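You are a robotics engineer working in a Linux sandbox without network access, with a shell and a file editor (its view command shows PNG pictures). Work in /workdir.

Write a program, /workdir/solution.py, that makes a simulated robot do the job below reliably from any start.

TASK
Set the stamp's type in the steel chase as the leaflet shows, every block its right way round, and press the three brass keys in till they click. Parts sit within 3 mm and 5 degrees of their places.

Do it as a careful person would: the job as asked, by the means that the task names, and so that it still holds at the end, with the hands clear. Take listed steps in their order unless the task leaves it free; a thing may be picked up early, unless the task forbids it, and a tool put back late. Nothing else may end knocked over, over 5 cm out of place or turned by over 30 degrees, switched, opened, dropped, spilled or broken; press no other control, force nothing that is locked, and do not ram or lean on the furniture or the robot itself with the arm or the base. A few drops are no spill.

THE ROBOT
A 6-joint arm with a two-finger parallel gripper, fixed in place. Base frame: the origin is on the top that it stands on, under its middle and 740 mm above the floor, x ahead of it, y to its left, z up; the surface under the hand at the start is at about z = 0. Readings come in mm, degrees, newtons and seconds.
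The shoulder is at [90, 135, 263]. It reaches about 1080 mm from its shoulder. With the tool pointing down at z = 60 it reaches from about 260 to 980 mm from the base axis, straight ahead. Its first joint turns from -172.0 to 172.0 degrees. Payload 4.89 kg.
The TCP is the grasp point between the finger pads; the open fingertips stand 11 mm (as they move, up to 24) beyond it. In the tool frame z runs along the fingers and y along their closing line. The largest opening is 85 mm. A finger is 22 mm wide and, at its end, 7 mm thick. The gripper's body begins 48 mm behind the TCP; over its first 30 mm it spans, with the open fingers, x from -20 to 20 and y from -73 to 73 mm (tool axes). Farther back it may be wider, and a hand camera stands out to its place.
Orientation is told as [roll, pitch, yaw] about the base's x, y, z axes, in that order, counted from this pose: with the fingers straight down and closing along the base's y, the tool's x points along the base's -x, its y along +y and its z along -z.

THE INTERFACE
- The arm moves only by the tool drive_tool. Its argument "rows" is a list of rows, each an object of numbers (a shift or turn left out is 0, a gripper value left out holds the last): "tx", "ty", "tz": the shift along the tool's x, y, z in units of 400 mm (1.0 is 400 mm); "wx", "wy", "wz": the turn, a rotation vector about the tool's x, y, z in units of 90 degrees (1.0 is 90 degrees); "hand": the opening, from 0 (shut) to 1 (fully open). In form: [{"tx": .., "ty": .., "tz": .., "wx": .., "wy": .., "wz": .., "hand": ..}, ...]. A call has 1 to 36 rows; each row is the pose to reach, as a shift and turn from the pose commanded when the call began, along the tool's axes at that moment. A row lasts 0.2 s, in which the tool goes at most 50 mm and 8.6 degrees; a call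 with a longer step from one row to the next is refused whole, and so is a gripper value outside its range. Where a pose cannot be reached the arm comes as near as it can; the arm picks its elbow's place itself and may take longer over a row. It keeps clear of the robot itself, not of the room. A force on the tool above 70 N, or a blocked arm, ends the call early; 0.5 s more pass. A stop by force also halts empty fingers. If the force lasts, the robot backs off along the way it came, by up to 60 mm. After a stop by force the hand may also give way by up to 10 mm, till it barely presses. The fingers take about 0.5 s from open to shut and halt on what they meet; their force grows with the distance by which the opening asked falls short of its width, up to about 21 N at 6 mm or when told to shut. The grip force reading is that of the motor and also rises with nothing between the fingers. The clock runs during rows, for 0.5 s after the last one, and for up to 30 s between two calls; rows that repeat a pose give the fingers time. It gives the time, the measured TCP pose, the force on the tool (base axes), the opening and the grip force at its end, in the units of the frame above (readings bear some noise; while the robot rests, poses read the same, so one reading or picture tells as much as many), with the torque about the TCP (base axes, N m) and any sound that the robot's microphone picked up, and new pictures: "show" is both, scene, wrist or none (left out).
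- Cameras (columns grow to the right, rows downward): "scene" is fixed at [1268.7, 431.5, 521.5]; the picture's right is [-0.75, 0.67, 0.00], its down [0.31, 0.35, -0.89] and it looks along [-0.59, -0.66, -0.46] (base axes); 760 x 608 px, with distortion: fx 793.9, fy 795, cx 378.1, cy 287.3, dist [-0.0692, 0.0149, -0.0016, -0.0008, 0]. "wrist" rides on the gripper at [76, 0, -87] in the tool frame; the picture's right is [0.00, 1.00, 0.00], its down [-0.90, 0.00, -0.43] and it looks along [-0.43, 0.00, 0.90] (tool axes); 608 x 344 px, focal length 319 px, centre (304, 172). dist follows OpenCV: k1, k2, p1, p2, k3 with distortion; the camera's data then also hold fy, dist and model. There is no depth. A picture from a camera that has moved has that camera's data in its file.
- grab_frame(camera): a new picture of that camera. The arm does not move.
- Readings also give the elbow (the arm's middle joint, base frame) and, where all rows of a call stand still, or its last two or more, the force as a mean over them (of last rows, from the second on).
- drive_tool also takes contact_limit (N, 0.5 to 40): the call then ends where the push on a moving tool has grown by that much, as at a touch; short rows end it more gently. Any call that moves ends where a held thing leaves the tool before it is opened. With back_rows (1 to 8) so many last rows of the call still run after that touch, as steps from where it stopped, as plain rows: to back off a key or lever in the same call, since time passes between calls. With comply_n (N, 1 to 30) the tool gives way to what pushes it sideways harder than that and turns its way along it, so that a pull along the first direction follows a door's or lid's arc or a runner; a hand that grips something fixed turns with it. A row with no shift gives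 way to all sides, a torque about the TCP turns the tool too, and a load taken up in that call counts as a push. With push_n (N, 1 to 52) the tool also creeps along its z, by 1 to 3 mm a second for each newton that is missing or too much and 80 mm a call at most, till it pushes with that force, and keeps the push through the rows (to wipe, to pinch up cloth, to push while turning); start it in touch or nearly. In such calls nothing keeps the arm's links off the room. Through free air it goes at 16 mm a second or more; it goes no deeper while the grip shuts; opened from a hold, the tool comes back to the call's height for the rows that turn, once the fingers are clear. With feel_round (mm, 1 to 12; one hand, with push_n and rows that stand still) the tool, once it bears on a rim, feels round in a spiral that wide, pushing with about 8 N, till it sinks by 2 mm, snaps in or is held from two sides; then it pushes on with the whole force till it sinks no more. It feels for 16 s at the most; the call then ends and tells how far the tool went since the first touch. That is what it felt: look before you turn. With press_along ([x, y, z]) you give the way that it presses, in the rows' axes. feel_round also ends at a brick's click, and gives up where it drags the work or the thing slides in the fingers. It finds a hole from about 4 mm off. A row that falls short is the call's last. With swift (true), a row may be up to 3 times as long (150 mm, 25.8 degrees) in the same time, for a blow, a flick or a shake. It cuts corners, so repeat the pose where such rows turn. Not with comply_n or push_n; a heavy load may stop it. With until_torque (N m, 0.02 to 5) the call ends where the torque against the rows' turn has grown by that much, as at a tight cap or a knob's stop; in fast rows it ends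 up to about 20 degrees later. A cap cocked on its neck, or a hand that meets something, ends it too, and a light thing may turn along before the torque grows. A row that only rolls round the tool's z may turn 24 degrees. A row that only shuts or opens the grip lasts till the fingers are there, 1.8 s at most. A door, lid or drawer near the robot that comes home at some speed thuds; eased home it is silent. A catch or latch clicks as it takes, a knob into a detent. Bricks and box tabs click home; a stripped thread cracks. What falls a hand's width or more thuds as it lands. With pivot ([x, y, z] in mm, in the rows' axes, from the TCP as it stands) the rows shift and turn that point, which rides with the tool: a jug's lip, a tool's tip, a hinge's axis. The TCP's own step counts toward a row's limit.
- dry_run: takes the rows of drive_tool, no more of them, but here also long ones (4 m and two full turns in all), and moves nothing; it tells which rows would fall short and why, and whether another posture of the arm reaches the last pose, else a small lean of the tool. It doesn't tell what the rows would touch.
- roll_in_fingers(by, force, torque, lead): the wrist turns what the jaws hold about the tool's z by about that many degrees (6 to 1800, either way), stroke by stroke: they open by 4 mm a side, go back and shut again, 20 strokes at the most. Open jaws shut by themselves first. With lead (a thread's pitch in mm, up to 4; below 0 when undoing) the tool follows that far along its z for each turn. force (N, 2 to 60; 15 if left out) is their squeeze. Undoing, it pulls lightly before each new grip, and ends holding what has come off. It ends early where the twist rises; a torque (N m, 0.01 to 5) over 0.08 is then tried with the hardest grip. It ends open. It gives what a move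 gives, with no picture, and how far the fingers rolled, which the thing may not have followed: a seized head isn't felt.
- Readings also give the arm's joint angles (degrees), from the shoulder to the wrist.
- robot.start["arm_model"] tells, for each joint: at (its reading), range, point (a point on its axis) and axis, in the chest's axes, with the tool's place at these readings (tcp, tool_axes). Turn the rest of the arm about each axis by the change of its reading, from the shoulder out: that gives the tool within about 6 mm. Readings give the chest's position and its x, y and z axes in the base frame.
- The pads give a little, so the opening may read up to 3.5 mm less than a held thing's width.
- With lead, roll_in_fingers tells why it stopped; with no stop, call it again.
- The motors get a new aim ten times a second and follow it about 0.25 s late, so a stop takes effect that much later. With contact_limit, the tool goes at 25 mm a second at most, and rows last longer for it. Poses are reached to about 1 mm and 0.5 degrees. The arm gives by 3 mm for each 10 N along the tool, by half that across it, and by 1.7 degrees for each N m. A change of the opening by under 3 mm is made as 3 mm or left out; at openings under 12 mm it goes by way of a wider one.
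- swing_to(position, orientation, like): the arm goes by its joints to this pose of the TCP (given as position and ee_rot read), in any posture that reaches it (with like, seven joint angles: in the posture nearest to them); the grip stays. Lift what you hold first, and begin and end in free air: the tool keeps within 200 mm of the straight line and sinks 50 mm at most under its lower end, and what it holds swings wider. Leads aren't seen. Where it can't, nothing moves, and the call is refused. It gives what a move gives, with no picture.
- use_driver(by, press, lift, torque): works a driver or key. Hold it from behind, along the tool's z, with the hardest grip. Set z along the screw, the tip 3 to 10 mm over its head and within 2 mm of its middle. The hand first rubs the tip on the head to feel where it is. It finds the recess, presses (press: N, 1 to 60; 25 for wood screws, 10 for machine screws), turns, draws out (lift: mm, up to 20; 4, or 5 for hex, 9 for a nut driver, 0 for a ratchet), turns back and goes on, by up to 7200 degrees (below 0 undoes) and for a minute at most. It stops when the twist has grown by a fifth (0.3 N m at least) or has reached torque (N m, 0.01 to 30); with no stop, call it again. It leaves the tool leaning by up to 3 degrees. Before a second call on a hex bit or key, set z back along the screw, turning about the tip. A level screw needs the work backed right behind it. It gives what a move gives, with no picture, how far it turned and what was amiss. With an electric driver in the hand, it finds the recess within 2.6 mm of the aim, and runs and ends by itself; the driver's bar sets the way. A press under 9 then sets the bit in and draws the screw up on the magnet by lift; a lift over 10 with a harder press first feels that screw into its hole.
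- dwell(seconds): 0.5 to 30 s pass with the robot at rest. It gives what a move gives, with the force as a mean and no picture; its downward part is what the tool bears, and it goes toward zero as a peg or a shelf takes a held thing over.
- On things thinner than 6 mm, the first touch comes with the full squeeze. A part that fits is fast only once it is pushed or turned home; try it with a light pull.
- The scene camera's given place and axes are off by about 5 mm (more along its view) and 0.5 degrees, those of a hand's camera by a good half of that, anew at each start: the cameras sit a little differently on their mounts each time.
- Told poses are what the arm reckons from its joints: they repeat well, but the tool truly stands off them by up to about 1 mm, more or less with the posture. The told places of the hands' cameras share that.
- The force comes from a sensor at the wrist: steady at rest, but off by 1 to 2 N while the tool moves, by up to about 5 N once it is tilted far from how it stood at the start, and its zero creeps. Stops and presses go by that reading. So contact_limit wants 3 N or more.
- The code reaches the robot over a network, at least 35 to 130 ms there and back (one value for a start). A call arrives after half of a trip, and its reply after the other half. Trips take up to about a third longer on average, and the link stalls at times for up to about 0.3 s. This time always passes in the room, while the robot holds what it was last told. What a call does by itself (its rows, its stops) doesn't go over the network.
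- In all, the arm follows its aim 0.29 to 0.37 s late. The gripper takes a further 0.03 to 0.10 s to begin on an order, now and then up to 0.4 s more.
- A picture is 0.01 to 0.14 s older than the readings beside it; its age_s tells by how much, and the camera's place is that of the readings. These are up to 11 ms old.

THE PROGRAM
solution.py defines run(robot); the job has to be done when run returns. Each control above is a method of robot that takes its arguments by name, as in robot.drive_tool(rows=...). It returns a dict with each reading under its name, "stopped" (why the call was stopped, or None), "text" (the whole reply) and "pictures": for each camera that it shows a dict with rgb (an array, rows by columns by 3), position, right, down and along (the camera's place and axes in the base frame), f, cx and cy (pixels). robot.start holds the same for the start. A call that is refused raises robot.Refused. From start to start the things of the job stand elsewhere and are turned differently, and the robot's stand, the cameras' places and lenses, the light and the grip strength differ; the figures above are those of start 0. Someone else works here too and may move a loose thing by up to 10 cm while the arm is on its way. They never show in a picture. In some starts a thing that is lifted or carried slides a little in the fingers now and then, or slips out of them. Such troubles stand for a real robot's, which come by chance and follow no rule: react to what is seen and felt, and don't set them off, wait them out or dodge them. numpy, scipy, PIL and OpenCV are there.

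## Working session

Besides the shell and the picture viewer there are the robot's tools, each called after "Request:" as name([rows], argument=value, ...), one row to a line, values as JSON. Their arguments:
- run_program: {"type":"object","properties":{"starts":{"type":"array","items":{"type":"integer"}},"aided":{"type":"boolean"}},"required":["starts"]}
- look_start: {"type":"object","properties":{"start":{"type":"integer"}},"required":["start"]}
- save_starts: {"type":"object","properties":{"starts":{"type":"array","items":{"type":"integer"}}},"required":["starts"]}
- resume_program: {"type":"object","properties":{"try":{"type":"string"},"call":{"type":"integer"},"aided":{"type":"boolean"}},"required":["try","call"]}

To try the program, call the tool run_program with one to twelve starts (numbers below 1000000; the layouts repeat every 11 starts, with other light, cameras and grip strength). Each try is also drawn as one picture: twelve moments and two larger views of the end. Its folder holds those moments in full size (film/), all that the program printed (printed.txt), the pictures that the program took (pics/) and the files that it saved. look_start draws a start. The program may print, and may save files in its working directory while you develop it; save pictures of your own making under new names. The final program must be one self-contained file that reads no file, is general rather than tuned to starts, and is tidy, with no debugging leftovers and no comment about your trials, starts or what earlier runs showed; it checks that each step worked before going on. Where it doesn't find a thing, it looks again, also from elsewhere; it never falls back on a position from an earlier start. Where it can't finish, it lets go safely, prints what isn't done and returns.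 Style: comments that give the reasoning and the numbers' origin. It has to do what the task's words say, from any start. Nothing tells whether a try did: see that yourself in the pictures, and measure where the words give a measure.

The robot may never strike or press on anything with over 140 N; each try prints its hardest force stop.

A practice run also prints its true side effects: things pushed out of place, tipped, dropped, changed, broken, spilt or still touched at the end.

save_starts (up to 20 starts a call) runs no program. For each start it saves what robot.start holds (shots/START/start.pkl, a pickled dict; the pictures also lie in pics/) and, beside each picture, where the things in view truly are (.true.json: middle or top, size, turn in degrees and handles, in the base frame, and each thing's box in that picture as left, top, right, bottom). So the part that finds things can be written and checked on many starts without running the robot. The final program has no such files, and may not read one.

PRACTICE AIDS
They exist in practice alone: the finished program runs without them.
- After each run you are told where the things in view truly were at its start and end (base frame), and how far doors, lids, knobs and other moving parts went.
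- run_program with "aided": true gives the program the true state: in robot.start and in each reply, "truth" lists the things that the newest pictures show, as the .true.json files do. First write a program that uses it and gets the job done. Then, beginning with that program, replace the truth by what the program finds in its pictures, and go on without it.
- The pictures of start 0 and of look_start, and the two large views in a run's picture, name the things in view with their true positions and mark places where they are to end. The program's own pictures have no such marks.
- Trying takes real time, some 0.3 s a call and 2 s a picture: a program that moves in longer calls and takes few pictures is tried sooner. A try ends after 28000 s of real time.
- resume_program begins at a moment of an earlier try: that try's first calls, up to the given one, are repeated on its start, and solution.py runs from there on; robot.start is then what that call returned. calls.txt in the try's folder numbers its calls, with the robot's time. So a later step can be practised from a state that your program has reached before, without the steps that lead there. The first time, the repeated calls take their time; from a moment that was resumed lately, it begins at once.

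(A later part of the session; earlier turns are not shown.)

```bash
cd /workdir; ls runs/003_start1 runs/003_start1/pics; head -c 3500 runs/003_start1/printed.txt; cat runs/003_start1/calls.txt | head -8; cat > dev/mont.py <<'EOF'
import sys,cv2,numpy as np
def mont(ims,cols,out,scale=1):
    ims=[cv2.imread(i) if isinstance(i,str) else i for i in ims]
    h=max(i.shape[0] for i in ims); w=max(i.shape[1] for i in ims)
    ims=[np.pad(i,((0,h-i.shape[0]),(0,w-i.shape[1]),(0,0))) for i in ims]
    while len(ims)%cols: ims.append(ims[0]*0)
    m=np.vstack([np.hstack(ims[i:i+cols]) for i in range(0,len(ims),cols)])
    if scale!=1: m=cv2.resize(m,None,fx=scale,fy=scale,interpolation=cv2.INTER_CUBIC if scale>1 else cv2.INTER_AREA)
    cv2.imwrite(out,m)
if __name__=='__main__':
    mont(sys.argv[3:],int(sys.argv[1]),'/workdir/v/a.png',float(sys.argv[2]))
EOF
python3 dev/mont.py 3 1 $(ls runs/003_start1/pics/*wrist.png | sed -n 2,13p)
```

```text
runs/003_start1:
calls.txt
film
film.png
log.pkl
pics
printed.txt
solution.py

runs/003_start1/pics:
000_scene.json
000_scene.png
000_wrist.json
000_wrist.png
001_wrist.json
001_wrist.png
002_wrist.json
002_wrist.png
004_wrist.json
004_wrist.png
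006_wrist.json
006_wrist.png
007_wrist.json
007_wrist.png
008_wrist.json
008_wrist.png
010_wrist.json
010_wrist.png
011_wrist.json
011_wrist.png
013_wrist.json
013_wrist.png
014_wrist.json
014_wrist.png
016_wrist.json
016_wrist.png
017_wrist.json
017_wrist.png
019_wrist.json
019_wrist.png
020_wrist.json
020_wrist.png
021_wrist.json
021_wrist.png
023_wrist.json
023_wrist.png
024_wrist.json
024_wrist.png
026_wrist.json
026_wrist.png
027_wrist.json
027_wrist.png
029_wrist.json
029_wrist.png
030_wrist.json
030_wrist.png
dict_keys(['stopped', 'text', 'clock', 'position', 'ee_rot', 'ft_force', 'ft_torque', 'finger_gap', 'gripper_force', 'joint angles', 'elbow', 'chest position', 'chest axes', 'truth', 'pictures', 'arm_model'])
/workdir/runs/003_start1 ['.link', 'solution.py', 'printed.txt', 'pics'] 2
chase [716.3 -23.  103.5] [ 0.    -0.1    0.068] [-0.  -0.1 -0.1] [-13.8, 36.0, 0.0, 95.8, 131.9, 90.0, -13.9] [0.4, 0.1, 0.1] 2.1
clock: 2.1
position: [716.3, -23.1, 103.6]
ee_rot: [0.0, -0.1, 0.1]
ft_force: [0.4, 0.1, 0.1]
mean force: [0.48, -0.14, -0.31]
ft_torque: [-0.01, 0.06, 0.0]
finger_gap: 85.1
gripper_force: 0.1
joint angles: [-13.8, 36.0, 0.0, 95.8, 131.9, 90.0, -13.9]
elbow: [304.1, -53.0, 607.0]
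joints allow a turn about the tool's z of: [180.0, -160.0]
chest position: [0.0, 0.0, 262.9]
chest axes: [[1.0, 0.0, 0.0], [0.0, 1.0, 0.0], [0.0, 0.0, 1.0]]
dict_keys(['stopped', 'text', 'clock', 'position', 'ee_rot', 'ft_force', 'mean force', 'ft_torque', 'finger_gap', 'gripper_force', 'joint angles', 'elbow', "joints allow a turn about the tool's z of", 'chest position', 'chest axes', 'truth', 'pictures'])
chase [722.  -28.7 103.5] [-0.1   -0.3   -0.032] [-0.   0.   0.1] [-14.2, 36.7, 0.0, 94.5, 131.2, 90.0, -104.1] [-0.2, 0.3, -0.3] 5.6
chase [722.  -17.3 103.5] [-0.2   -0.3   -0.332] [-0.  -0.1 -0.1] [-13.2, 36.6, 0.0, 94.7, 131.4, 90.0, 76.7] [0.1, -0.4, -0.3] 11.3
chase [722.  -53.7  78. ] [ 0.3        -0.07773585  0.07787651] [ 0.14 -0.1  -0.09] [-24.6, 41.3, 0.0, 91.3, 121.6, 67.5, 63.1] [0.7, -0.2, -2.2] 13.2
key [538.8  82.4  65.4] [-0.16461709 -0.2         0.152     ] [-0.   0.   0.1] [-6.3, 24.4, 0.0, 126.4, 150.9, 90.0, 143.8] [0.2, -0.2, -0.2] 16.2
key [545.   78.8  65.4] [ 0.5   -0.1   -0.348] [ 0.  -0.1  0. ] [-6.5, 25.0, 0.0, 125.4, 150.5, 90.1, 83.4] [-0.6, 0.2, -0.3] 18.9
key [551.2  82.4  65.4] [-0.33538291  0.2        -0.148     ] [ 0.  -0.2  0.1] [-6.0, 25.5, 0.0, 124.5, 150.2, 90.0, 24.1] [-0.5, -0.6, -0.3] 21.6
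key [551.2  89.6  65.4] [-0.43538291  0.         -0.148     ] [-0.  -0.2 -0.1] [-5.3, 25.6, 0.0, 124.4, 150.2, 89.9, -35.4] [0.0, -0.3, 0.1] 24.3
key [545.   93.2  65.4] [ 0.3    0.2   -0.048] [ 0.1 -0.2  0.1] [-4.9, 25.2, 0.0, 125.1, 150.3, 89.8, -94.8] [0.0, -0.1, -0.5] 27.0
key [538.8  89.6  65.4] [ 0.43538291  0.5        -0.148     ] [ 0.1 -0.1 -0.1] [-5.4, 24.6, 0.0, 126.1, 150.7, 89.9, -155.5] [0.2, -0.1, -0.1] 29.7
key [538.3  93.5  56.7] [ 0.41849731 -1.6616472   7.05646694] [ 30.04   4.44 135.79] [-2.6, 25.6, 0.0, 123.7, 147.2, 94.9, -175.2] [-0.4, -0.6, 0.3] 31.2
key [552.5  92.7  56.7] [-24.5616472  -10.01849731   4.85646694] [ 61.5   30.24 120.89] [-19.7, 30.0, 0.0, 144.3, 191.9, 65.2, -104.9] [1.0, 0.4, -1.8] 34.8
key [537.5  79.3  56.7] [-7.9383528  14.31849731  3.55646694] [ -33.74   18.24 -127.98] [-2.1, 25.5, 0.0, 125.0, 148.0, 95.4, -175.3] [-0.2, -0.3, 0.1] 37.9
key [551.7  78.5  56.7] [-22.71849731  16.1616472    3.75646694] [-15.73  24.23 -39.53] [-1.6, 25.6, 0.0, 124.9, 148.0, 96.1, -175.3] [-0.4, -0.1, 0.4] 38.8
orn [ 500.  -114.3  109.5] [91.7   44.3   59.368] [-18.22 -16.19 -42.28] [-22.4, 14.7, 0.0, 130.9, 169.4, 89.1, 24.9] [-0.7, 0.7, -0.8] 46.8
d [900.   12.4 100.5] [-104.9    284.9     86.996] [-18.18 -16.09 -42.27] [16.5, 41.7, 0.0, 79.9, 141.0, 103.9, 61.3] [0.0, 0.3, -0.3] 50.0
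mn [968.6 -70.  100.5] [-75.3   357.    128.596] [ 16.52 -18.25 -42.45] [13.9, 50.7, 0.0, 56.6, 127.5, 103.3, -31.6] [-0.7, 1.0, -0.2] 53.6
h [798.6 -23.   87.5] [-47.3   223.1    82.596] [ 16.52 -18.25 -42.45] [9.4, 1 2.1 s drive_tool
2 5.6 s drive_tool
3 11.3 s drive_tool
4 13.2 s drive_tool
5 16.2 s drive_tool
6 18.9 s drive_tool
7 21.6 s drive_tool
8 24.3 s drive_tool
```

View /workdir/v/a.png

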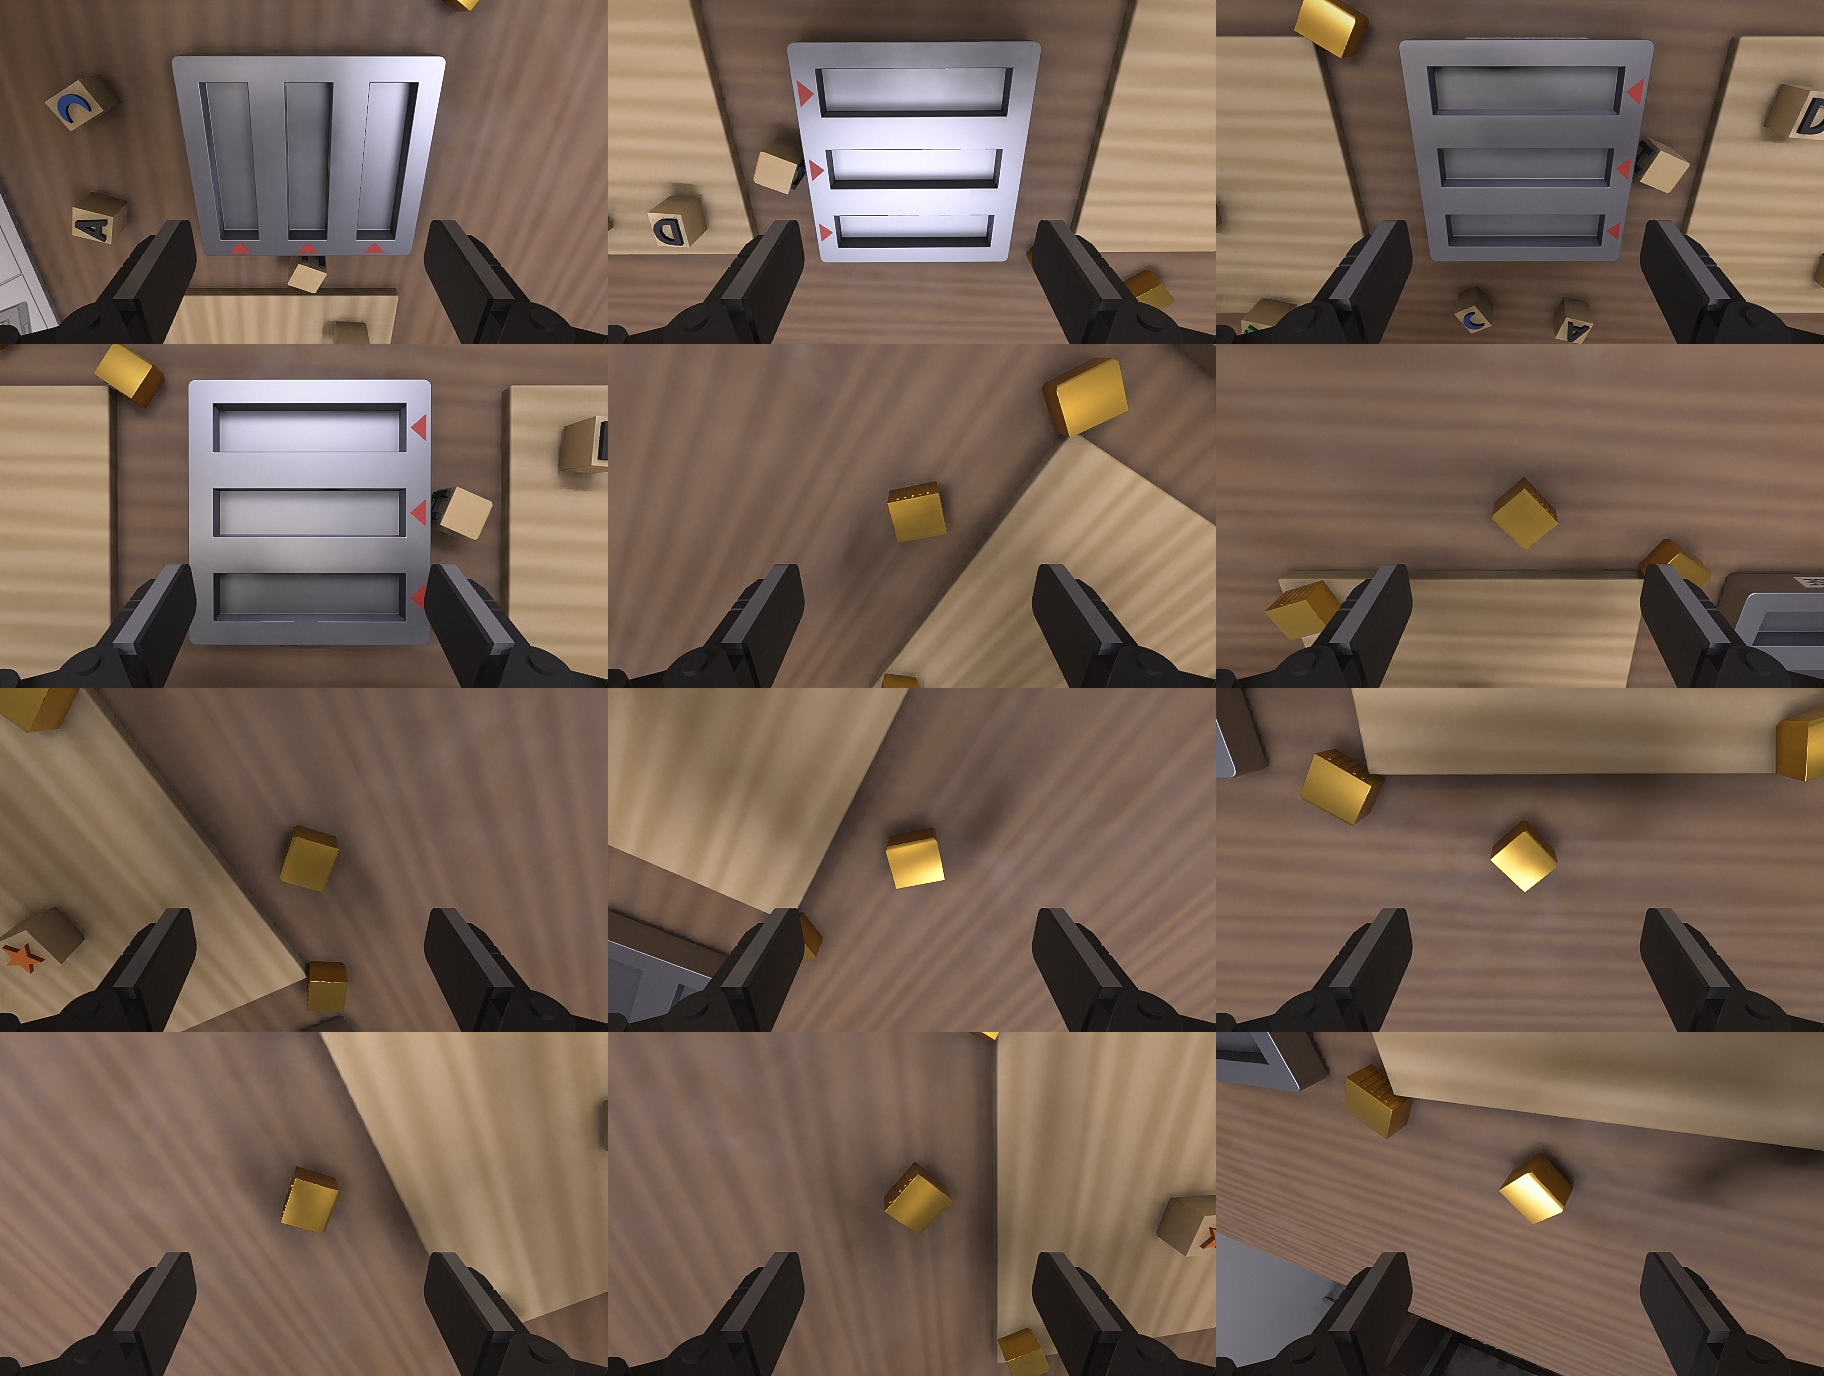

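```bash
cd /workdir; python3 -c "
import sys; sys.path.insert(0,'dev')
from mont import *
import glob
f=sorted(glob.glob('runs/003_start1/pics/*wrist.png'))[5:13]
mont([cv2.imread(i)[127:217,262:352] for i in f],4,'v/a.png',4)
"
```

```text
(no output)
```

View /workdir/v/a.png

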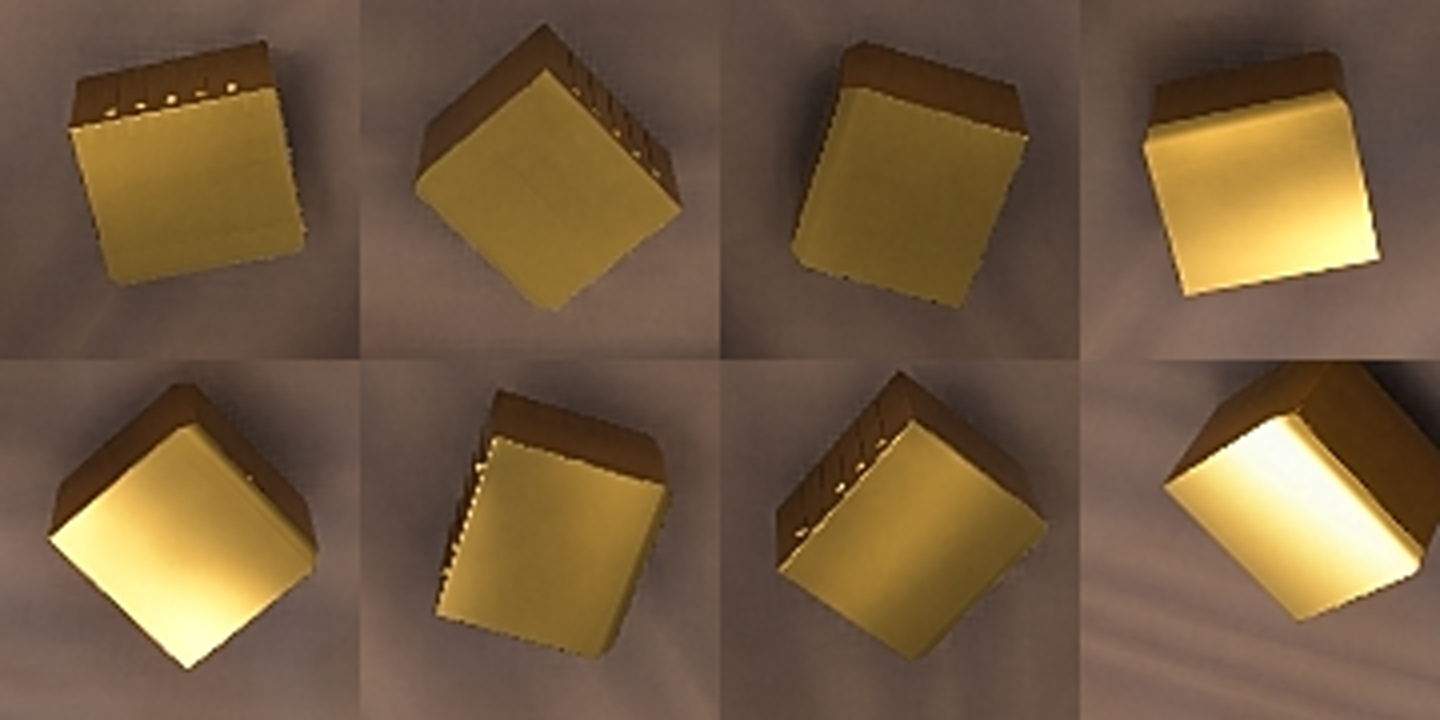

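```bash
cd /workdir; python3 -c "
import sys; sys.path.insert(0,'dev')
from mont import *
import glob
f=sorted(glob.glob('runs/003_start1/pics/*wrist.png'))
a=cv2.imread(f[1]);b=cv2.imread(f[2]);c=cv2.imread(f[3]);d=cv2.imread(f[4]);e=cv2.imread(f[7])
mont([a[60:150,35:125],a[175:265,55:145],b[180:270,25:115],b[120:210,130:220],c[125:215,400:490],d[125:215,415:505],e[205:295,0:90],d[55:145,518:608]],4,'v/a.png',4)
"; python3 - <<'EOF'
import pickle
d=pickle.load(open('/workdir/runs/003_start1/log.pkl','rb'))
print(d[0]['truth'][:2]); print({k:v for k,v in d[0]['pictures']['wrist'].items() if k!='rgb'})
EOF
```

```text
[{'name': 'letter h block', 'centre': [800.0, -23.0, 12.0], 'size': [21.0, 24.0, 23.0], 'yaw': -114.0, 'tilt': 90, 'foot_top_z': [0.0, 24.0]}, {'name': 'letter a block', 'centre': [1093.0, -71.0, 12.0], 'size': [22.0, 24.0, 23.0], 'yaw': 103.0, 'tilt': 0, 'foot_top_z': [0.0, 23.0]}]
{'position': array([639.7, -23.4, 189.8]), 'right': array([-1.5e-03,  1.0e+00,  2.0e-04]), 'down': array([0.9014, 0.0013, 0.4329]), 'along': array([ 4.329e-01,  8.000e-04, -9.014e-01]), 'f': 318.9, 'cx': 304.0, 'cy': 172.0, 'age_s': 0.084}
```

View /workdir/v/a.png

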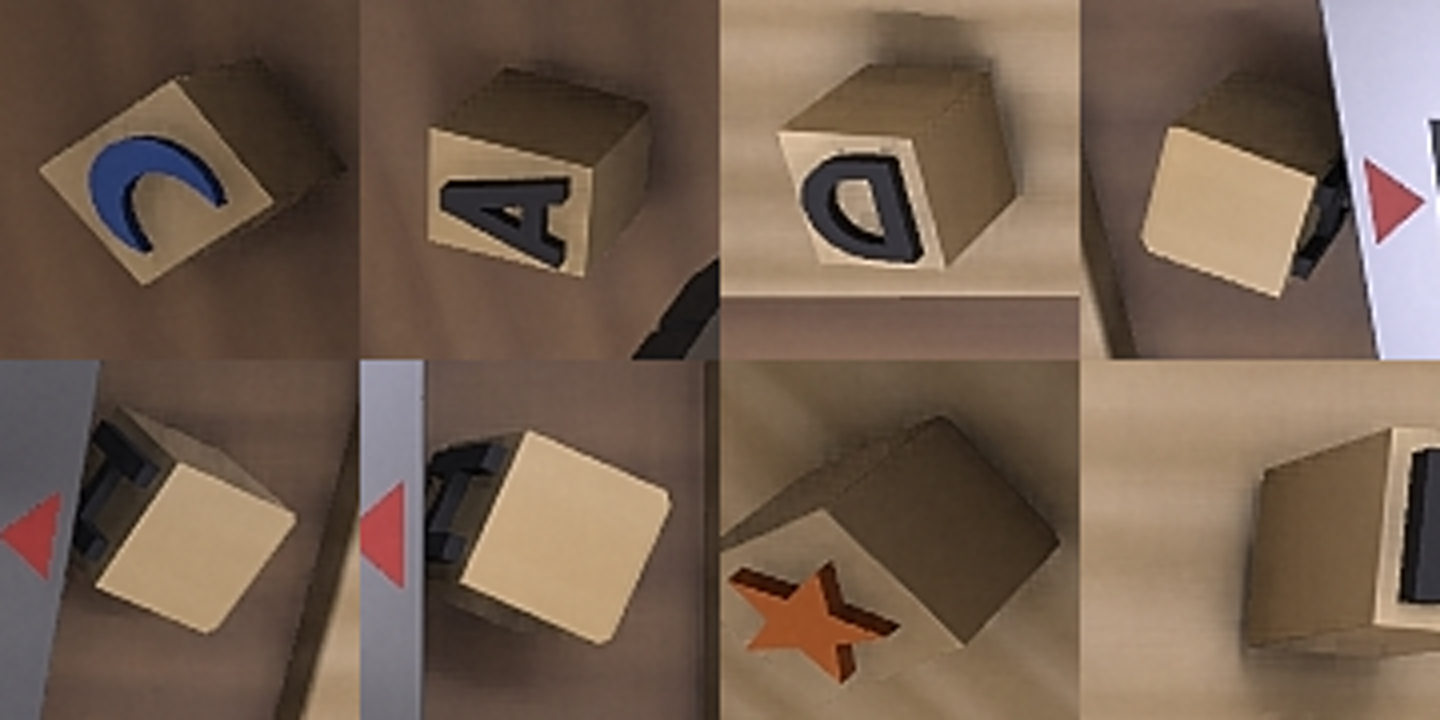

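Request:
save_starts(starts=[11,12,13,14,15,16,17,18,19,20,21,22,23,24,25,26,27,28,29,30])

```text
shots/11: start.pkl, pics/000_scene.true.json, pics/000_wrist.true.json
shots/12: start.pkl, pics/000_scene.true.json, pics/000_wrist.true.json
shots/13: start.pkl, pics/000_scene.true.json, pics/000_wrist.true.json
shots/14: start.pkl, pics/000_scene.true.json, pics/000_wrist.true.json
shots/15: start.pkl, pics/000_scene.true.json, pics/000_wrist.true.json
shots/16: start.pkl, pics/000_scene.true.json, pics/000_wrist.true.json
shots/17: start.pkl, pics/000_scene.true.json, pics/000_wrist.true.json
shots/18: start.pkl, pics/000_scene.true.json, pics/000_wrist.true.json
shots/19: start.pkl, pics/000_scene.true.json, pics/000_wrist.true.json
shots/20: start.pkl, pics/000_scene.true.json, pics/000_wrist.true.json
shots/21: start.pkl, pics/000_scene.true.json, pics/000_wrist.true.json
shots/22: start.pkl, pics/000_scene.true.json, pics/000_wrist.true.json
shots/23: start.pkl, pics/000_scene.true.json, pics/000_wrist.true.json
shots/24: start.pkl, pics/000_scene.true.json, pics/000_wrist.true.json
shots/25: start.pkl, pics/000_scene.true.json, pics/000_wrist.true.json
shots/26: start.pkl, pics/000_scene.true.json, pics/000_wrist.true.json
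shots/27: start.pkl, pics/000_scene.true.json, pics/000_wrist.true.json
shots/28: start.pkl, pics/000_scene.true.json, pics/000_wrist.true.json
shots/29: start.pkl, pics/000_scene.true.json, pics/000_wrist.true.json
shots/30: start.pkl, pics/000_scene.true.json, pics/000_wrist.true.json
```

```bash
cd /workdir; python3 -c "
import json,pickle,numpy as np
for i in range(31):
    d=pickle.load(open(f'shots/{i}/start.pkl','rb'))
    s=d['pictures']['scene']; w=d['pictures']['wrist']
    T=json.load(open(f'shots/{i}/pics/000_scene.true.json'))['things']
    if i>10 or i<3: print(i,d['position'],s['position'],s['f'],s.get('dist',[0])[0],w['f'],len(w),T[0]['centre'],T[0]['yaw'],T[1]['centre'],T[12]['centre'])
import sys; sys.path.insert(0,'dev')
from mont import *
mont([f'shots/{i}/pics/000_wrist.png' for i in (11,12,14,16,17,19,20,22,23,25,27,28)],3,'v/a.png',0.75)
"
```

```text
0 [601.3, 18.5, 292.6] [1268.7  431.5  521.5] 793.9 -0.0692 318.9 9 [712.0, -232.0, 12.0] -32.0 [1022.0, -77.0, 21.0] [614.0, -122.0, 17.0]
1 [613.4, 4.9, 286.8] [1390.2  463.1  509.8] 781.8 -0.0692 318.9 9 [800.0, -23.0, 12.0] -114.0 [1093.0, -71.0, 12.0] [624.0, 53.0, 8.0]
2 [586.9, -150.6, 262.9] [1325.1 -776.2  307.7] 645.0 -0.0692 318.9 9 [486.0, -706.0, 21.0] -128.0 [697.0, -792.0, 12.0] [392.0, -393.0, 8.0]
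11 [581.2, 181.3, 302.1] [ 75.6 482.9 419.6] 692.8 -0.0692 318.9 9 [712.0, -232.0, 12.0] -32.0 [1022.0, -77.0, 21.0] [614.0, -122.0, 17.0]
12 [414.0, 178.1, 300.7] [1506.2  268.9  493.1] 734.8 -0.0692 318.9 9 [800.0, -23.0, 12.0] -114.0 [1093.0, -71.0, 12.0] [624.0, 53.0, 8.0]
13 [245.9, -491.6, 309.1] [1189.  -902.2  364.4] 735.1 -0.0692 318.9 9 [486.0, -706.0, 21.0] -128.0 [697.0, -792.0, 12.0] [392.0, -393.0, 8.0]
14 [329.1, -338.5, 312.3] [385.2 230.9 362. ] 723.2 -0.0692 318.9 9 [467.0, -702.0, 21.0] -3.0 [665.0, -757.0, 21.0] [341.0, -395.0, 11.0]
15 [410.4, 184.6, 309.6] [-231.1  624.5  619.9] 793.9 -0.0692 318.9 9 [806.0, -81.0, 12.0] -103.0 [1014.0, 8.0, 21.0] [633.0, 11.0, 8.0]
16 [309.5, 364.2, 291.4] [-342.2 1154.   440.9] 772.6 -0.0692 318.9 9 [197.0, 559.0, 11.0] -97.0 [133.0, 842.0, 12.0] [81.0, 365.0, 8.0]
17 [619.2, -2.9, 336.9] [1152.9  350.   413.4] 793.9 -0.0692 318.9 9 [618.0, -203.0, 21.0] -176.0 [748.0, 1.0, 12.0] [375.0, -169.0, 8.0]
18 [287.7, -381.9, 250.6] [1176.3  692.4  398.6] 793.9 -0.0692 318.9 9 [568.0, -253.0, 21.0] -176.0 [731.0, -169.0, 21.0] [307.0, -167.0, 12.0]
19 [-46.2, -558.5, 338.8] [1295.7 -779.4  548. ] 737.6 -0.0692 318.9 9 [541.0, -686.0, 21.0] 139.0 [740.0, -591.0, 12.0] [399.0, -404.0, 17.0]
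20 [570.6, -123.0, 293.3] [154.  757.2 456.4] 793.9 -0.0692 318.9 9 [720.0, -511.0, 21.0] -56.0 [844.0, -528.0, 21.0] [584.0, -192.0, 8.0]
21 [510.9, 35.8, 308.5] [1509.1 -421.6  338.9] 708.1 -0.0692 318.9 9 [647.0, -580.0, 21.0] 139.0 [918.0, -600.0, 12.0] [513.0, -282.0, 17.0]
22 [499.8, -246.8, 298.4] [1500.1  119.1  323.4] 716.3 -0.0692 318.9 9 [712.0, -232.0, 12.0] -32.0 [1022.0, -77.0, 21.0] [614.0, -122.0, 17.0]
23 [605.6, -6.2, 324.6] [1388.8  558.1  304.7] 793.9 -0.0692 318.9 9 [800.0, -23.0, 12.0] -114.0 [1093.0, -71.0, 12.0] [624.0, 53.0, 8.0]
24 [482.0, -329.3, 304.0] [1507.5 -981.2  507.7] 793.9 -0.0692 318.9 9 [486.0, -706.0, 21.0] -128.0 [697.0, -792.0, 12.0] [392.0, -393.0, 8.0]
25 [473.3, -125.5, 276.9] [1302.3 -789.7  306.5] 709.1 -0.0692 318.9 9 [467.0, -702.0, 21.0] -3.0 [665.0, -757.0, 21.0] [341.0, -395.0, 11.0]
26 [498.8, -144.2, 310.9] [ 28.4 504.8 334.6] 773.4 -0.0692 318.9 9 [806.0, -81.0, 12.0] -103.0 [1014.0, 8.0, 21.0] [633.0, 11.0, 8.0]
27 [66.5, 438.4, 298.0] [-204.  1206.6  516.3] 719.5 -0.0692 318.9 9 [197.0, 559.0, 11.0] -97.0 [134.0, 842.0, 12.0] [81.0, 365.0, 8.0]
28 [386.3, -372.5, 305.3] [1181.2  318.   393.7] 765.7 -0.0692 318.9 9 [618.0, -203.0, 21.0] -176.0 [748.0, 1.0, 12.0] [375.0, -169.0, 8.0]
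29 [209.0, -446.6, 254.3] [1107.5  220.3  348.4] 781.4 -0.0692 318.9 9 [568.0, -253.0, 21.0] -176.0 [731.0, -169.0, 21.0] [307.0, -167.0, 12.0]
30 [510.9, -283.9, 271.7] [293.1 300.6 353.7] 716.2 -0.0692 318.9 9 [541.0, -687.0, 21.0] 139.0 [740.0, -591.0, 12.0] [399.0, -404.0, 17.0]
```

View /workdir/v/a.png

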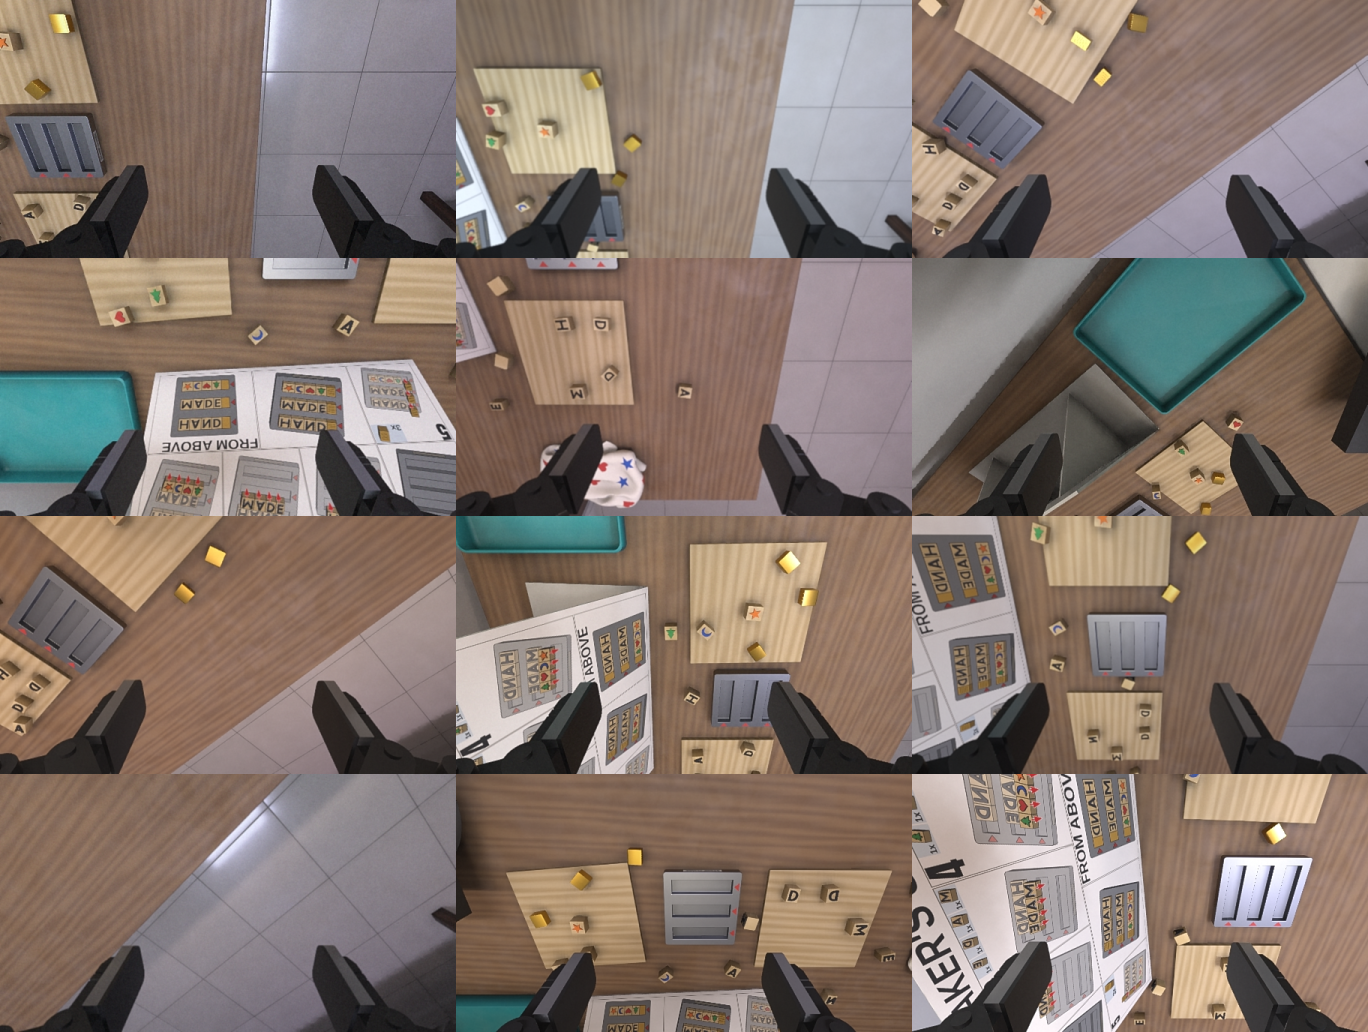

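```bash
cd /workdir
cat > dev/base.py <<'EOF'
import numpy as np, cv2, pickle, time
from scipy.spatial.transform import Rotation as Rot
R0=np.diag([-1.,1,-1])
def rz(a): return Rot.from_euler('z',a,degrees=True).as_matrix()
def ry(a): return Rot.from_euler('y',a,degrees=True).as_matrix()
def rx(a): return Rot.from_euler('x',a,degrees=True).as_matrix()
def unit(v): return v/np.linalg.norm(v,axis=-1,keepdims=True)
CAM_P=np.array([76,0,-87.]); 
def frame(p,z):
    W=p-242.1*z; d=W[:2]-[60,0]; phi=np.arctan2(d[1],d[0])-np.arcsin(134/np.linalg.norm(d))
    n=np.array([-np.sin(phi),np.cos(phi),0]); return W,phi,n,unit(np.cross(z,n))
def ik(p,R):
    z=R[:,2]; W,phi,n,a=frame(p,z); r=np.cross(n,[0,0,1.]); P=W-100*a-[60,0,263]
    u,v=P@r,P[2]; c=(u*u+v*v-425**2-392**2)/(2*425*392); q4=np.arccos(np.clip(c,-1,1))
    q2=np.arctan2(u,v)-np.arctan2(392*np.sin(q4),425+392*np.cos(q4))
    q5=q2+q4+np.arctan2(a[2],a@r); q6=np.arccos(n@z); q7=np.arctan2(np.cross(-a,R[:,0])@z,-a@R[:,0])
    return np.degrees([phi,q2,0,q4,q5,q6,q7])
def withroll(p,z,q7):
    a=frame(p,z)[3]; x=Rot.from_rotvec(z*q7,degrees=True).apply(-a); return np.c_[x,np.cross(z,x),z]
class Arm:
    def __init__(s,robot):
        s.r=robot; s.last=robot.start; s.sync(); s.log=[]
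    def meas(s):
        return np.array(s.last['position'],float), Rot.from_euler('xyz',s.last['ee_rot'],degrees=True).as_matrix()@R0
    def sync(s):
        s.p,s.R=s.meas()
    def go(s,p,R=None,hand=None,step=45,show=None,hold=0,tag='',**kw):
        p=np.array(p,float); R=s.R if R is None else R
        qa,qb=ik(s.p,s.R),ik(p,R)
        if abs(qb[6])>172 or qb[3]<8: print('skip',tag,qb); return
        n=1
        while True:
            path=[(s.p,s.R)]
            for f in np.arange(1,n+1)/n:
                pp=s.p+(p-s.p)*f; path.append((pp,withroll(pp,unit(s.R[:,2]*(1-f)+R[:,2]*f),qa[6]+(qb[6]-qa[6])*f)))
            k=max(max(np.linalg.norm(a[0]-b[0])/step,np.degrees(Rot.from_matrix(a[1].T@b[1]).magnitude())/8) for a,b in zip(path,path[1:]))
            if k<=1: break
            n=max(n+1,int(n*k))
        path=path[1:]+[path[-1]]*hold
        while path:
            rows=[]
            while path and len(rows)<36:
                w=Rot.from_matrix(s.R.T@path[0][1]).as_rotvec(degrees=True)
                if np.linalg.norm(w)>150: break
                end=path.pop(0); d=s.R.T@(end[0]-s.p)
                row=dict(zip(('tx','ty','tz','wx','wy','wz'),map(float,list(d/400)+list(w/90))))
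                if hand is not None: row['hand']=float(hand)
                rows.append(row)
            k=dict(kw)
            if show and not path: k['show']=show
            s.last=s.r.drive_tool(rows=rows,**k); s.p,s.R=end
            if s.last['stopped']:
                print('stopped',s.last['stopped']); s.sync(); break
        if show: s.log.append(dict(s.last,tag=tag))
        return s.last
    def look(s,pt,yaw,dist,tilt=0,show='wrist',hand=None,tag=''):
        """put the camera's axis through pt"""
        R=rz(yaw)@ry(tilt)@R0
        al=R@np.array([-.43,0,.9028])
        return s.go(np.array(pt)-al*dist-R@CAM_P,R,show=show,hold=2,hand=hand,tag=tag)
    def rep(a,n=''):
        p,R=a.meas(); print(n,np.round(a.p,1),(p-a.p).round(2),Rot.from_matrix(a.R.T@R).as_rotvec(degrees=True).round(2),a.last['ft_force'],a.last['finger_gap'],a.last['clock'])
    def save(s):
        pickle.dump(s.log,open('log.pkl','wb'))
EOF
python3 - <<'EOF'
import sys; sys.path.insert(0,'/workdir/dev')
from base import *
for d in pickle.load(open('/workdir/runs/003_start1/log.pkl','rb'))[::3]:
    R=Rot.from_euler('xyz',d['ee_rot'],degrees=True).as_matrix()@R0
    print((ik(np.array(d['position']),R)-d['joint angles']).round(1))
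for i in (0,5,13,19):
    d=pickle.load(open(f'/workdir/shots/{i}/start.pkl','rb')); print(d['arm_model']['point'][0],d['chest position'],(ik(np.array(d['position']),R0)-d['joint angles']).round(1))
EOF
cat dev/base.py > solution.py; cat >> solution.py <<'EOF'
def run(robot):
    a=Arm(robot); t0=time.time()
    T=robot.start['truth']
    c=np.array([173,472,19.])
    for yaw,tilt,d in ((0,0,200),(90,0,200),(180,0,200),(-80,0,200),(0,25,200),(90,-15,220),(180,25,200)):
        a.look(c,yaw,d,tilt,tag='chase'); a.rep('chase')
    a.look(c+[220,0,100],0,330,-10,tag='leaflet'); a.look(c+[220,0,100],90,430,10,tag='leaflet')
    a.look(c+[220,0,60],0,230,-25,tag='leaflet'); a.look(c+[220,-120,60],0,200,-25,tag='leaflet')
    a.look(c,0,300,tag='mid')
    for t in T:
        if 'block' in t['name'] or 'key' in t['name']:
            p=np.array(t['centre'])+[0,0,8]
            a.go([a.p[0],a.p[1],130])
            for yaw in (20,110,200):
                if yaw==200 and p[0]>280: continue
                a.look(p,yaw,165,0,tag=t['name'])
            a.look(p,20,150,20,tag=t['name'])
    print(time.time()-t0)
    # gripper in front of the scene camera
    S=robot.start['pictures']['scene']
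    a.go([a.p[0],a.p[1],250])
    q=S['position']+S['along']*620; q[2]=170; print(q)
    az=np.degrees(np.arctan2(S['along'][1],S['along'][0]))
    for dy,h in ((0,1),(90,1),(180,1),(180,.45),(180,.28),(180,0),(270,0),(135,0)):
        a.go(q,rz(az+dy)@R0,hand=h,hold=4,show='both',tag='grip'); a.rep('grip')
    a.save()
EOF
```

```text
[ 0.   0.   0.  -0.1 -0.  -0.   0. ]
[ 0.   0.1  0.  -0.1 -0.1  0.   0. ]
[-0.  -0.   0.   0.   0.   0.1 -0. ]
[ 0.  0.  0. -0. -0. -0.  0.]
[-0.  0.  0. -0.  0.  0. -0.]
[ 0.   0.1  0.   0.1  0.1  0.  -0. ]
[-0.   0.   0.  -0.1 -0.   0.1 -0. ]
[60.0, 0.0, 0.0] [0.0, -0.0, 263.0] [ 0.   0.   0.  -0.  -0.   0.  -0.1]
[60.0, 0.0, 0.0] [0.1, -0.1, 263.0] [ 0.   0.   0.   0.  -0.1  0.  -0.1]
[60.0, 0.0, 0.0] [-0.1, -0.0, 263.0] [-0.1  0.   0.   0.   0.   0.  -0.1]
[60.0, 0.0, 0.0] [-0.0, 0.0, 263.2] [ 0. -0.  0.  0. -0.  0.  0.]
```

Request:
run_program(starts=[5], aided=true)

```text
start 5: the program ran to its end; ended at 289 s after 102 calls; force stops 0; side effects: none; picture: runs/005_start5/film.png
truly, at the start (base frame, mm): letter h block middle [197.0, 559.0, 11.0], turned -97.0 degrees; letter a block middle [134.0, 842.0, 12.0], turned 12.0 degrees; letter n block middle [379.0, 748.0, 12.0], turned 82.0 degrees; letter d block middle [139.0, 618.0, 21.0], turned -95.0 degrees; letter m block middle [203.0, 746.0, 21.0], turned 2.0 degrees; letter a block middle [304.0, 538.0, 12.0], turned 63.0 degrees; letter d block middle [139.0, 682.0, 21.0], turned 96.0 degrees; letter e block middle [270.0, 827.0, 12.0], turned -164.0 degrees; star block middle [199.0, 261.0, 21.0], turned -91.0 degrees; moon block middle [318.0, 407.0, 12.0], turned 42.0 degrees; heart block middle [291.0, 210.0, 21.0], turned 15.0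 degrees; tree block middle [263.0, 266.0, 21.0], turned -80.0 degrees; brass key middle [81.0, 365.0, 8.0], turned -93.0 degrees; brass key middle [118.0, 277.0, 17.0], turned 52.0 degrees; brass key middle [190.0, 194.0, 17.0], turned 120.0 degrees; steel chase middle [173.0, 472.0, 10.0], turned -90.0 degrees
truly, at the end (base frame, mm): letter h block middle [197.0, 559.0, 11.0], turned -97.0 degrees; letter a block middle [134.0, 842.0, 12.0], turned 12.0 degrees; letter n block middle [379.0, 748.0, 12.0], turned 82.0 degrees; letter d block middle [139.0, 618.0, 21.0], turned -95.0 degrees; letter m block middle [203.0, 746.0, 21.0], turned 2.0 degrees; letter a block middle [304.0, 538.0, 12.0], turned 63.0 degrees; letter d block middle [139.0, 682.0, 21.0], turned 96.0 degrees; letter e block middle [270.0, 827.0, 12.0], turned -164.0 degrees; star block middle [199.0, 261.0, 21.0], turned -91.0 degrees; heart block middle [291.0, 210.0, 21.0], turned 15.0 degrees; tree block middle [263.0, 266.0, 21.0], turned -80.0 degrees; brass key middle [81.0, 365.0, 8.0], turned -93.0 degrees; brass key middle [118.0, 277.0, 17.0], turned 52.0 degrees; brass key middle [190.0, 194.0, 17.0], turned 120.0 degrees; letter board middle [203.0, 682.0, 5.0], turned -90.0 degrees; steel chase middle [173.0, 472.0, 10.0], turned -90.0 degrees
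chase [163.  472.  112.6] [-0.4  -0.1  -0.36] [ 0.  0. -0.] [-0.1, 0.5, 0.6] 85.1 1.9
chase [173.  462.  112.6] [-0.3  -0.3  -0.16] [-0.3 -0.1  0.3] [-0.3, 0.8, -0.2] 85.1 5.4
chase [183.  472.  112.6] [0.   0.5  0.14] [-0.1 -0.2  0.3] [0.1, -0.3, -0.4] 85.1 8.9
chase [171.3 481.8 112.6] [-0.36  0.75 -0.36] [ 0.   0.  -0.1] [0.4, 0.0, -0.3] 85.1 17.3
chase [203.5 472.  108. ] [-0.48  0.2   0.38] [-0.18 -0.    0.18] [-0.1, -0.1, -0.1] 85.1 20.6
chase [173.  425.1 122. ] [0.4  0.15 0.2 ] [-0.03 -0.1  -0.1 ] [0.0, 1.6, -0.9] 85.1 24.3
chase [142.5 472.  108. ] [-0.32 -0.3   0.38] [-0.13 -0.2   0.27] [0.3, 0.4, -1.3] 85.1 28.0
skip letter e block [61.69258095 82.60115909  0.          7.75492464 75.15120503 76.85070974
 39.92991631]
skip brass key [  21.18935331  -12.62153126    0.          165.42681941  152.80528815
   90.         -178.81064669]
148.10181641578674
[ 16.924 706.178 170.   ]
grip [ 16.9 706.2 170. ] [-19.52  19.02  11.  ] [ 4.33  2.15 -1.45] [0.3, -0.1, -0.5] 85.1 266.5
grip [ 16.9 706.2 170. ] [-19.62  18.92  11.2 ] [-2.04  4.33 -1.39] [0.3, 0.7, -0.1] 85.1 270.4
grip [ 16.9 706.2 170. ] [-19.82  18.82  11.2 ] [-4.23 -1.94 -1.64] [0.3, 0.8, -0.3] 85.1 274.3
grip [ 16.9 706.2 170. ] [-19.82  18.82  11.1 ] [-4.23 -1.94 -1.64] [0.3, 0.7, -0.3] 39.1 276.4
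grip [ 16.9 706.2 170. ] [-19.82  18.82  11.2 ] [-4.23 -1.94 -1.64] [0.3, 0.7, -0.4] 23.9 278.3
grip [ 16.9 706.2 170. ] [-19.82  18.82  11.1 ] [-4.23 -1.94 -1.64] [0.4, 0.8, -0.3] 0.0 280.2
grip [ 16.9 706.2 170. ] [-19.82  18.72  10.9 ] [ 2.03 -4.43 -1.69] [0.2, 0.2, -0.3] 0.0 284.2
grip [ 16.9 706.2 170. ] [-19.82  18.82  11.1 ] [-4.28  1.56 -1.51] [0.3, 0.6, -0.3] 0.0 289.1
```

```bash
cd /workdir; python3 -c "
import sys,pickle; sys.path.insert(0,'dev')
from mont import *
L=pickle.load(open('runs/005_start5/log.pkl','rb'))
print([(i,l['tag']) for i,l in enumerate(L)])
g=lambda i,c='wrist':L[i]['pictures'][c]['rgb'][...,::-1]
mont([g(i) for i in (7,8,9,10)],2,'v/a.png',1.3)
G=[i for i,l in enumerate(L) if l['tag']=='grip']
mont([g(i,'scene')[40:400,220:560] for i in G],4,'v/b.png',1.2)
"
```

```text
[(0, 'chase'), (1, 'chase'), (2, 'chase'), (3, 'chase'), (4, 'chase'), (5, 'chase'), (6, 'chase'), (7, 'leaflet'), (8, 'leaflet'), (9, 'leaflet'), (10, 'leaflet'), (11, 'mid'), (12, 'letter h block'), (13, 'letter h block'), (14, 'letter h block'), (15, 'letter h block'), (16, 'letter a block'), (17, 'letter a block'), (18, 'letter a block'), (19, 'letter a block'), (20, 'letter n block'), (21, 'letter n block'), (22, 'letter n block'), (23, 'letter d block'), (24, 'letter d block'), (25, 'letter d block'), (26, 'letter d block'), (27, 'letter m block'), (28, 'letter m block'), (29, 'letter m block'), (30, 'letter m block'), (31, 'letter a block'), (32, 'letter a block'), (33, 'letter a block'), (34, 'letter d block'), (35, 'letter d block'), (36, 'letter d block'), (37, 'letter d block'), (38, 'letter e block'), (39, 'letter e block'), (40, 'letter e block'), (41, 'star block'), (42, 'star block'), (43, 'star block'), (44, 'star block'), (45, 'moon block'), (46, 'moon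 block'), (47, 'moon block'), (48, 'heart block'), (49, 'heart block'), (50, 'heart block'), (51, 'tree block'), (52, 'tree block'), (53, 'tree block'), (54, 'tree block'), (55, 'brass key'), (56, 'brass key'), (57, 'brass key'), (58, 'brass key'), (59, 'brass key'), (60, 'brass key'), (61, 'brass key'), (62, 'brass key'), (63, 'brass key'), (64, 'brass key'), (65, 'brass key'), (66, 'grip'), (67, 'grip'), (68, 'grip'), (69, 'grip'), (70, 'grip'), (71, 'grip'), (72, 'grip'), (73, 'grip')]
```

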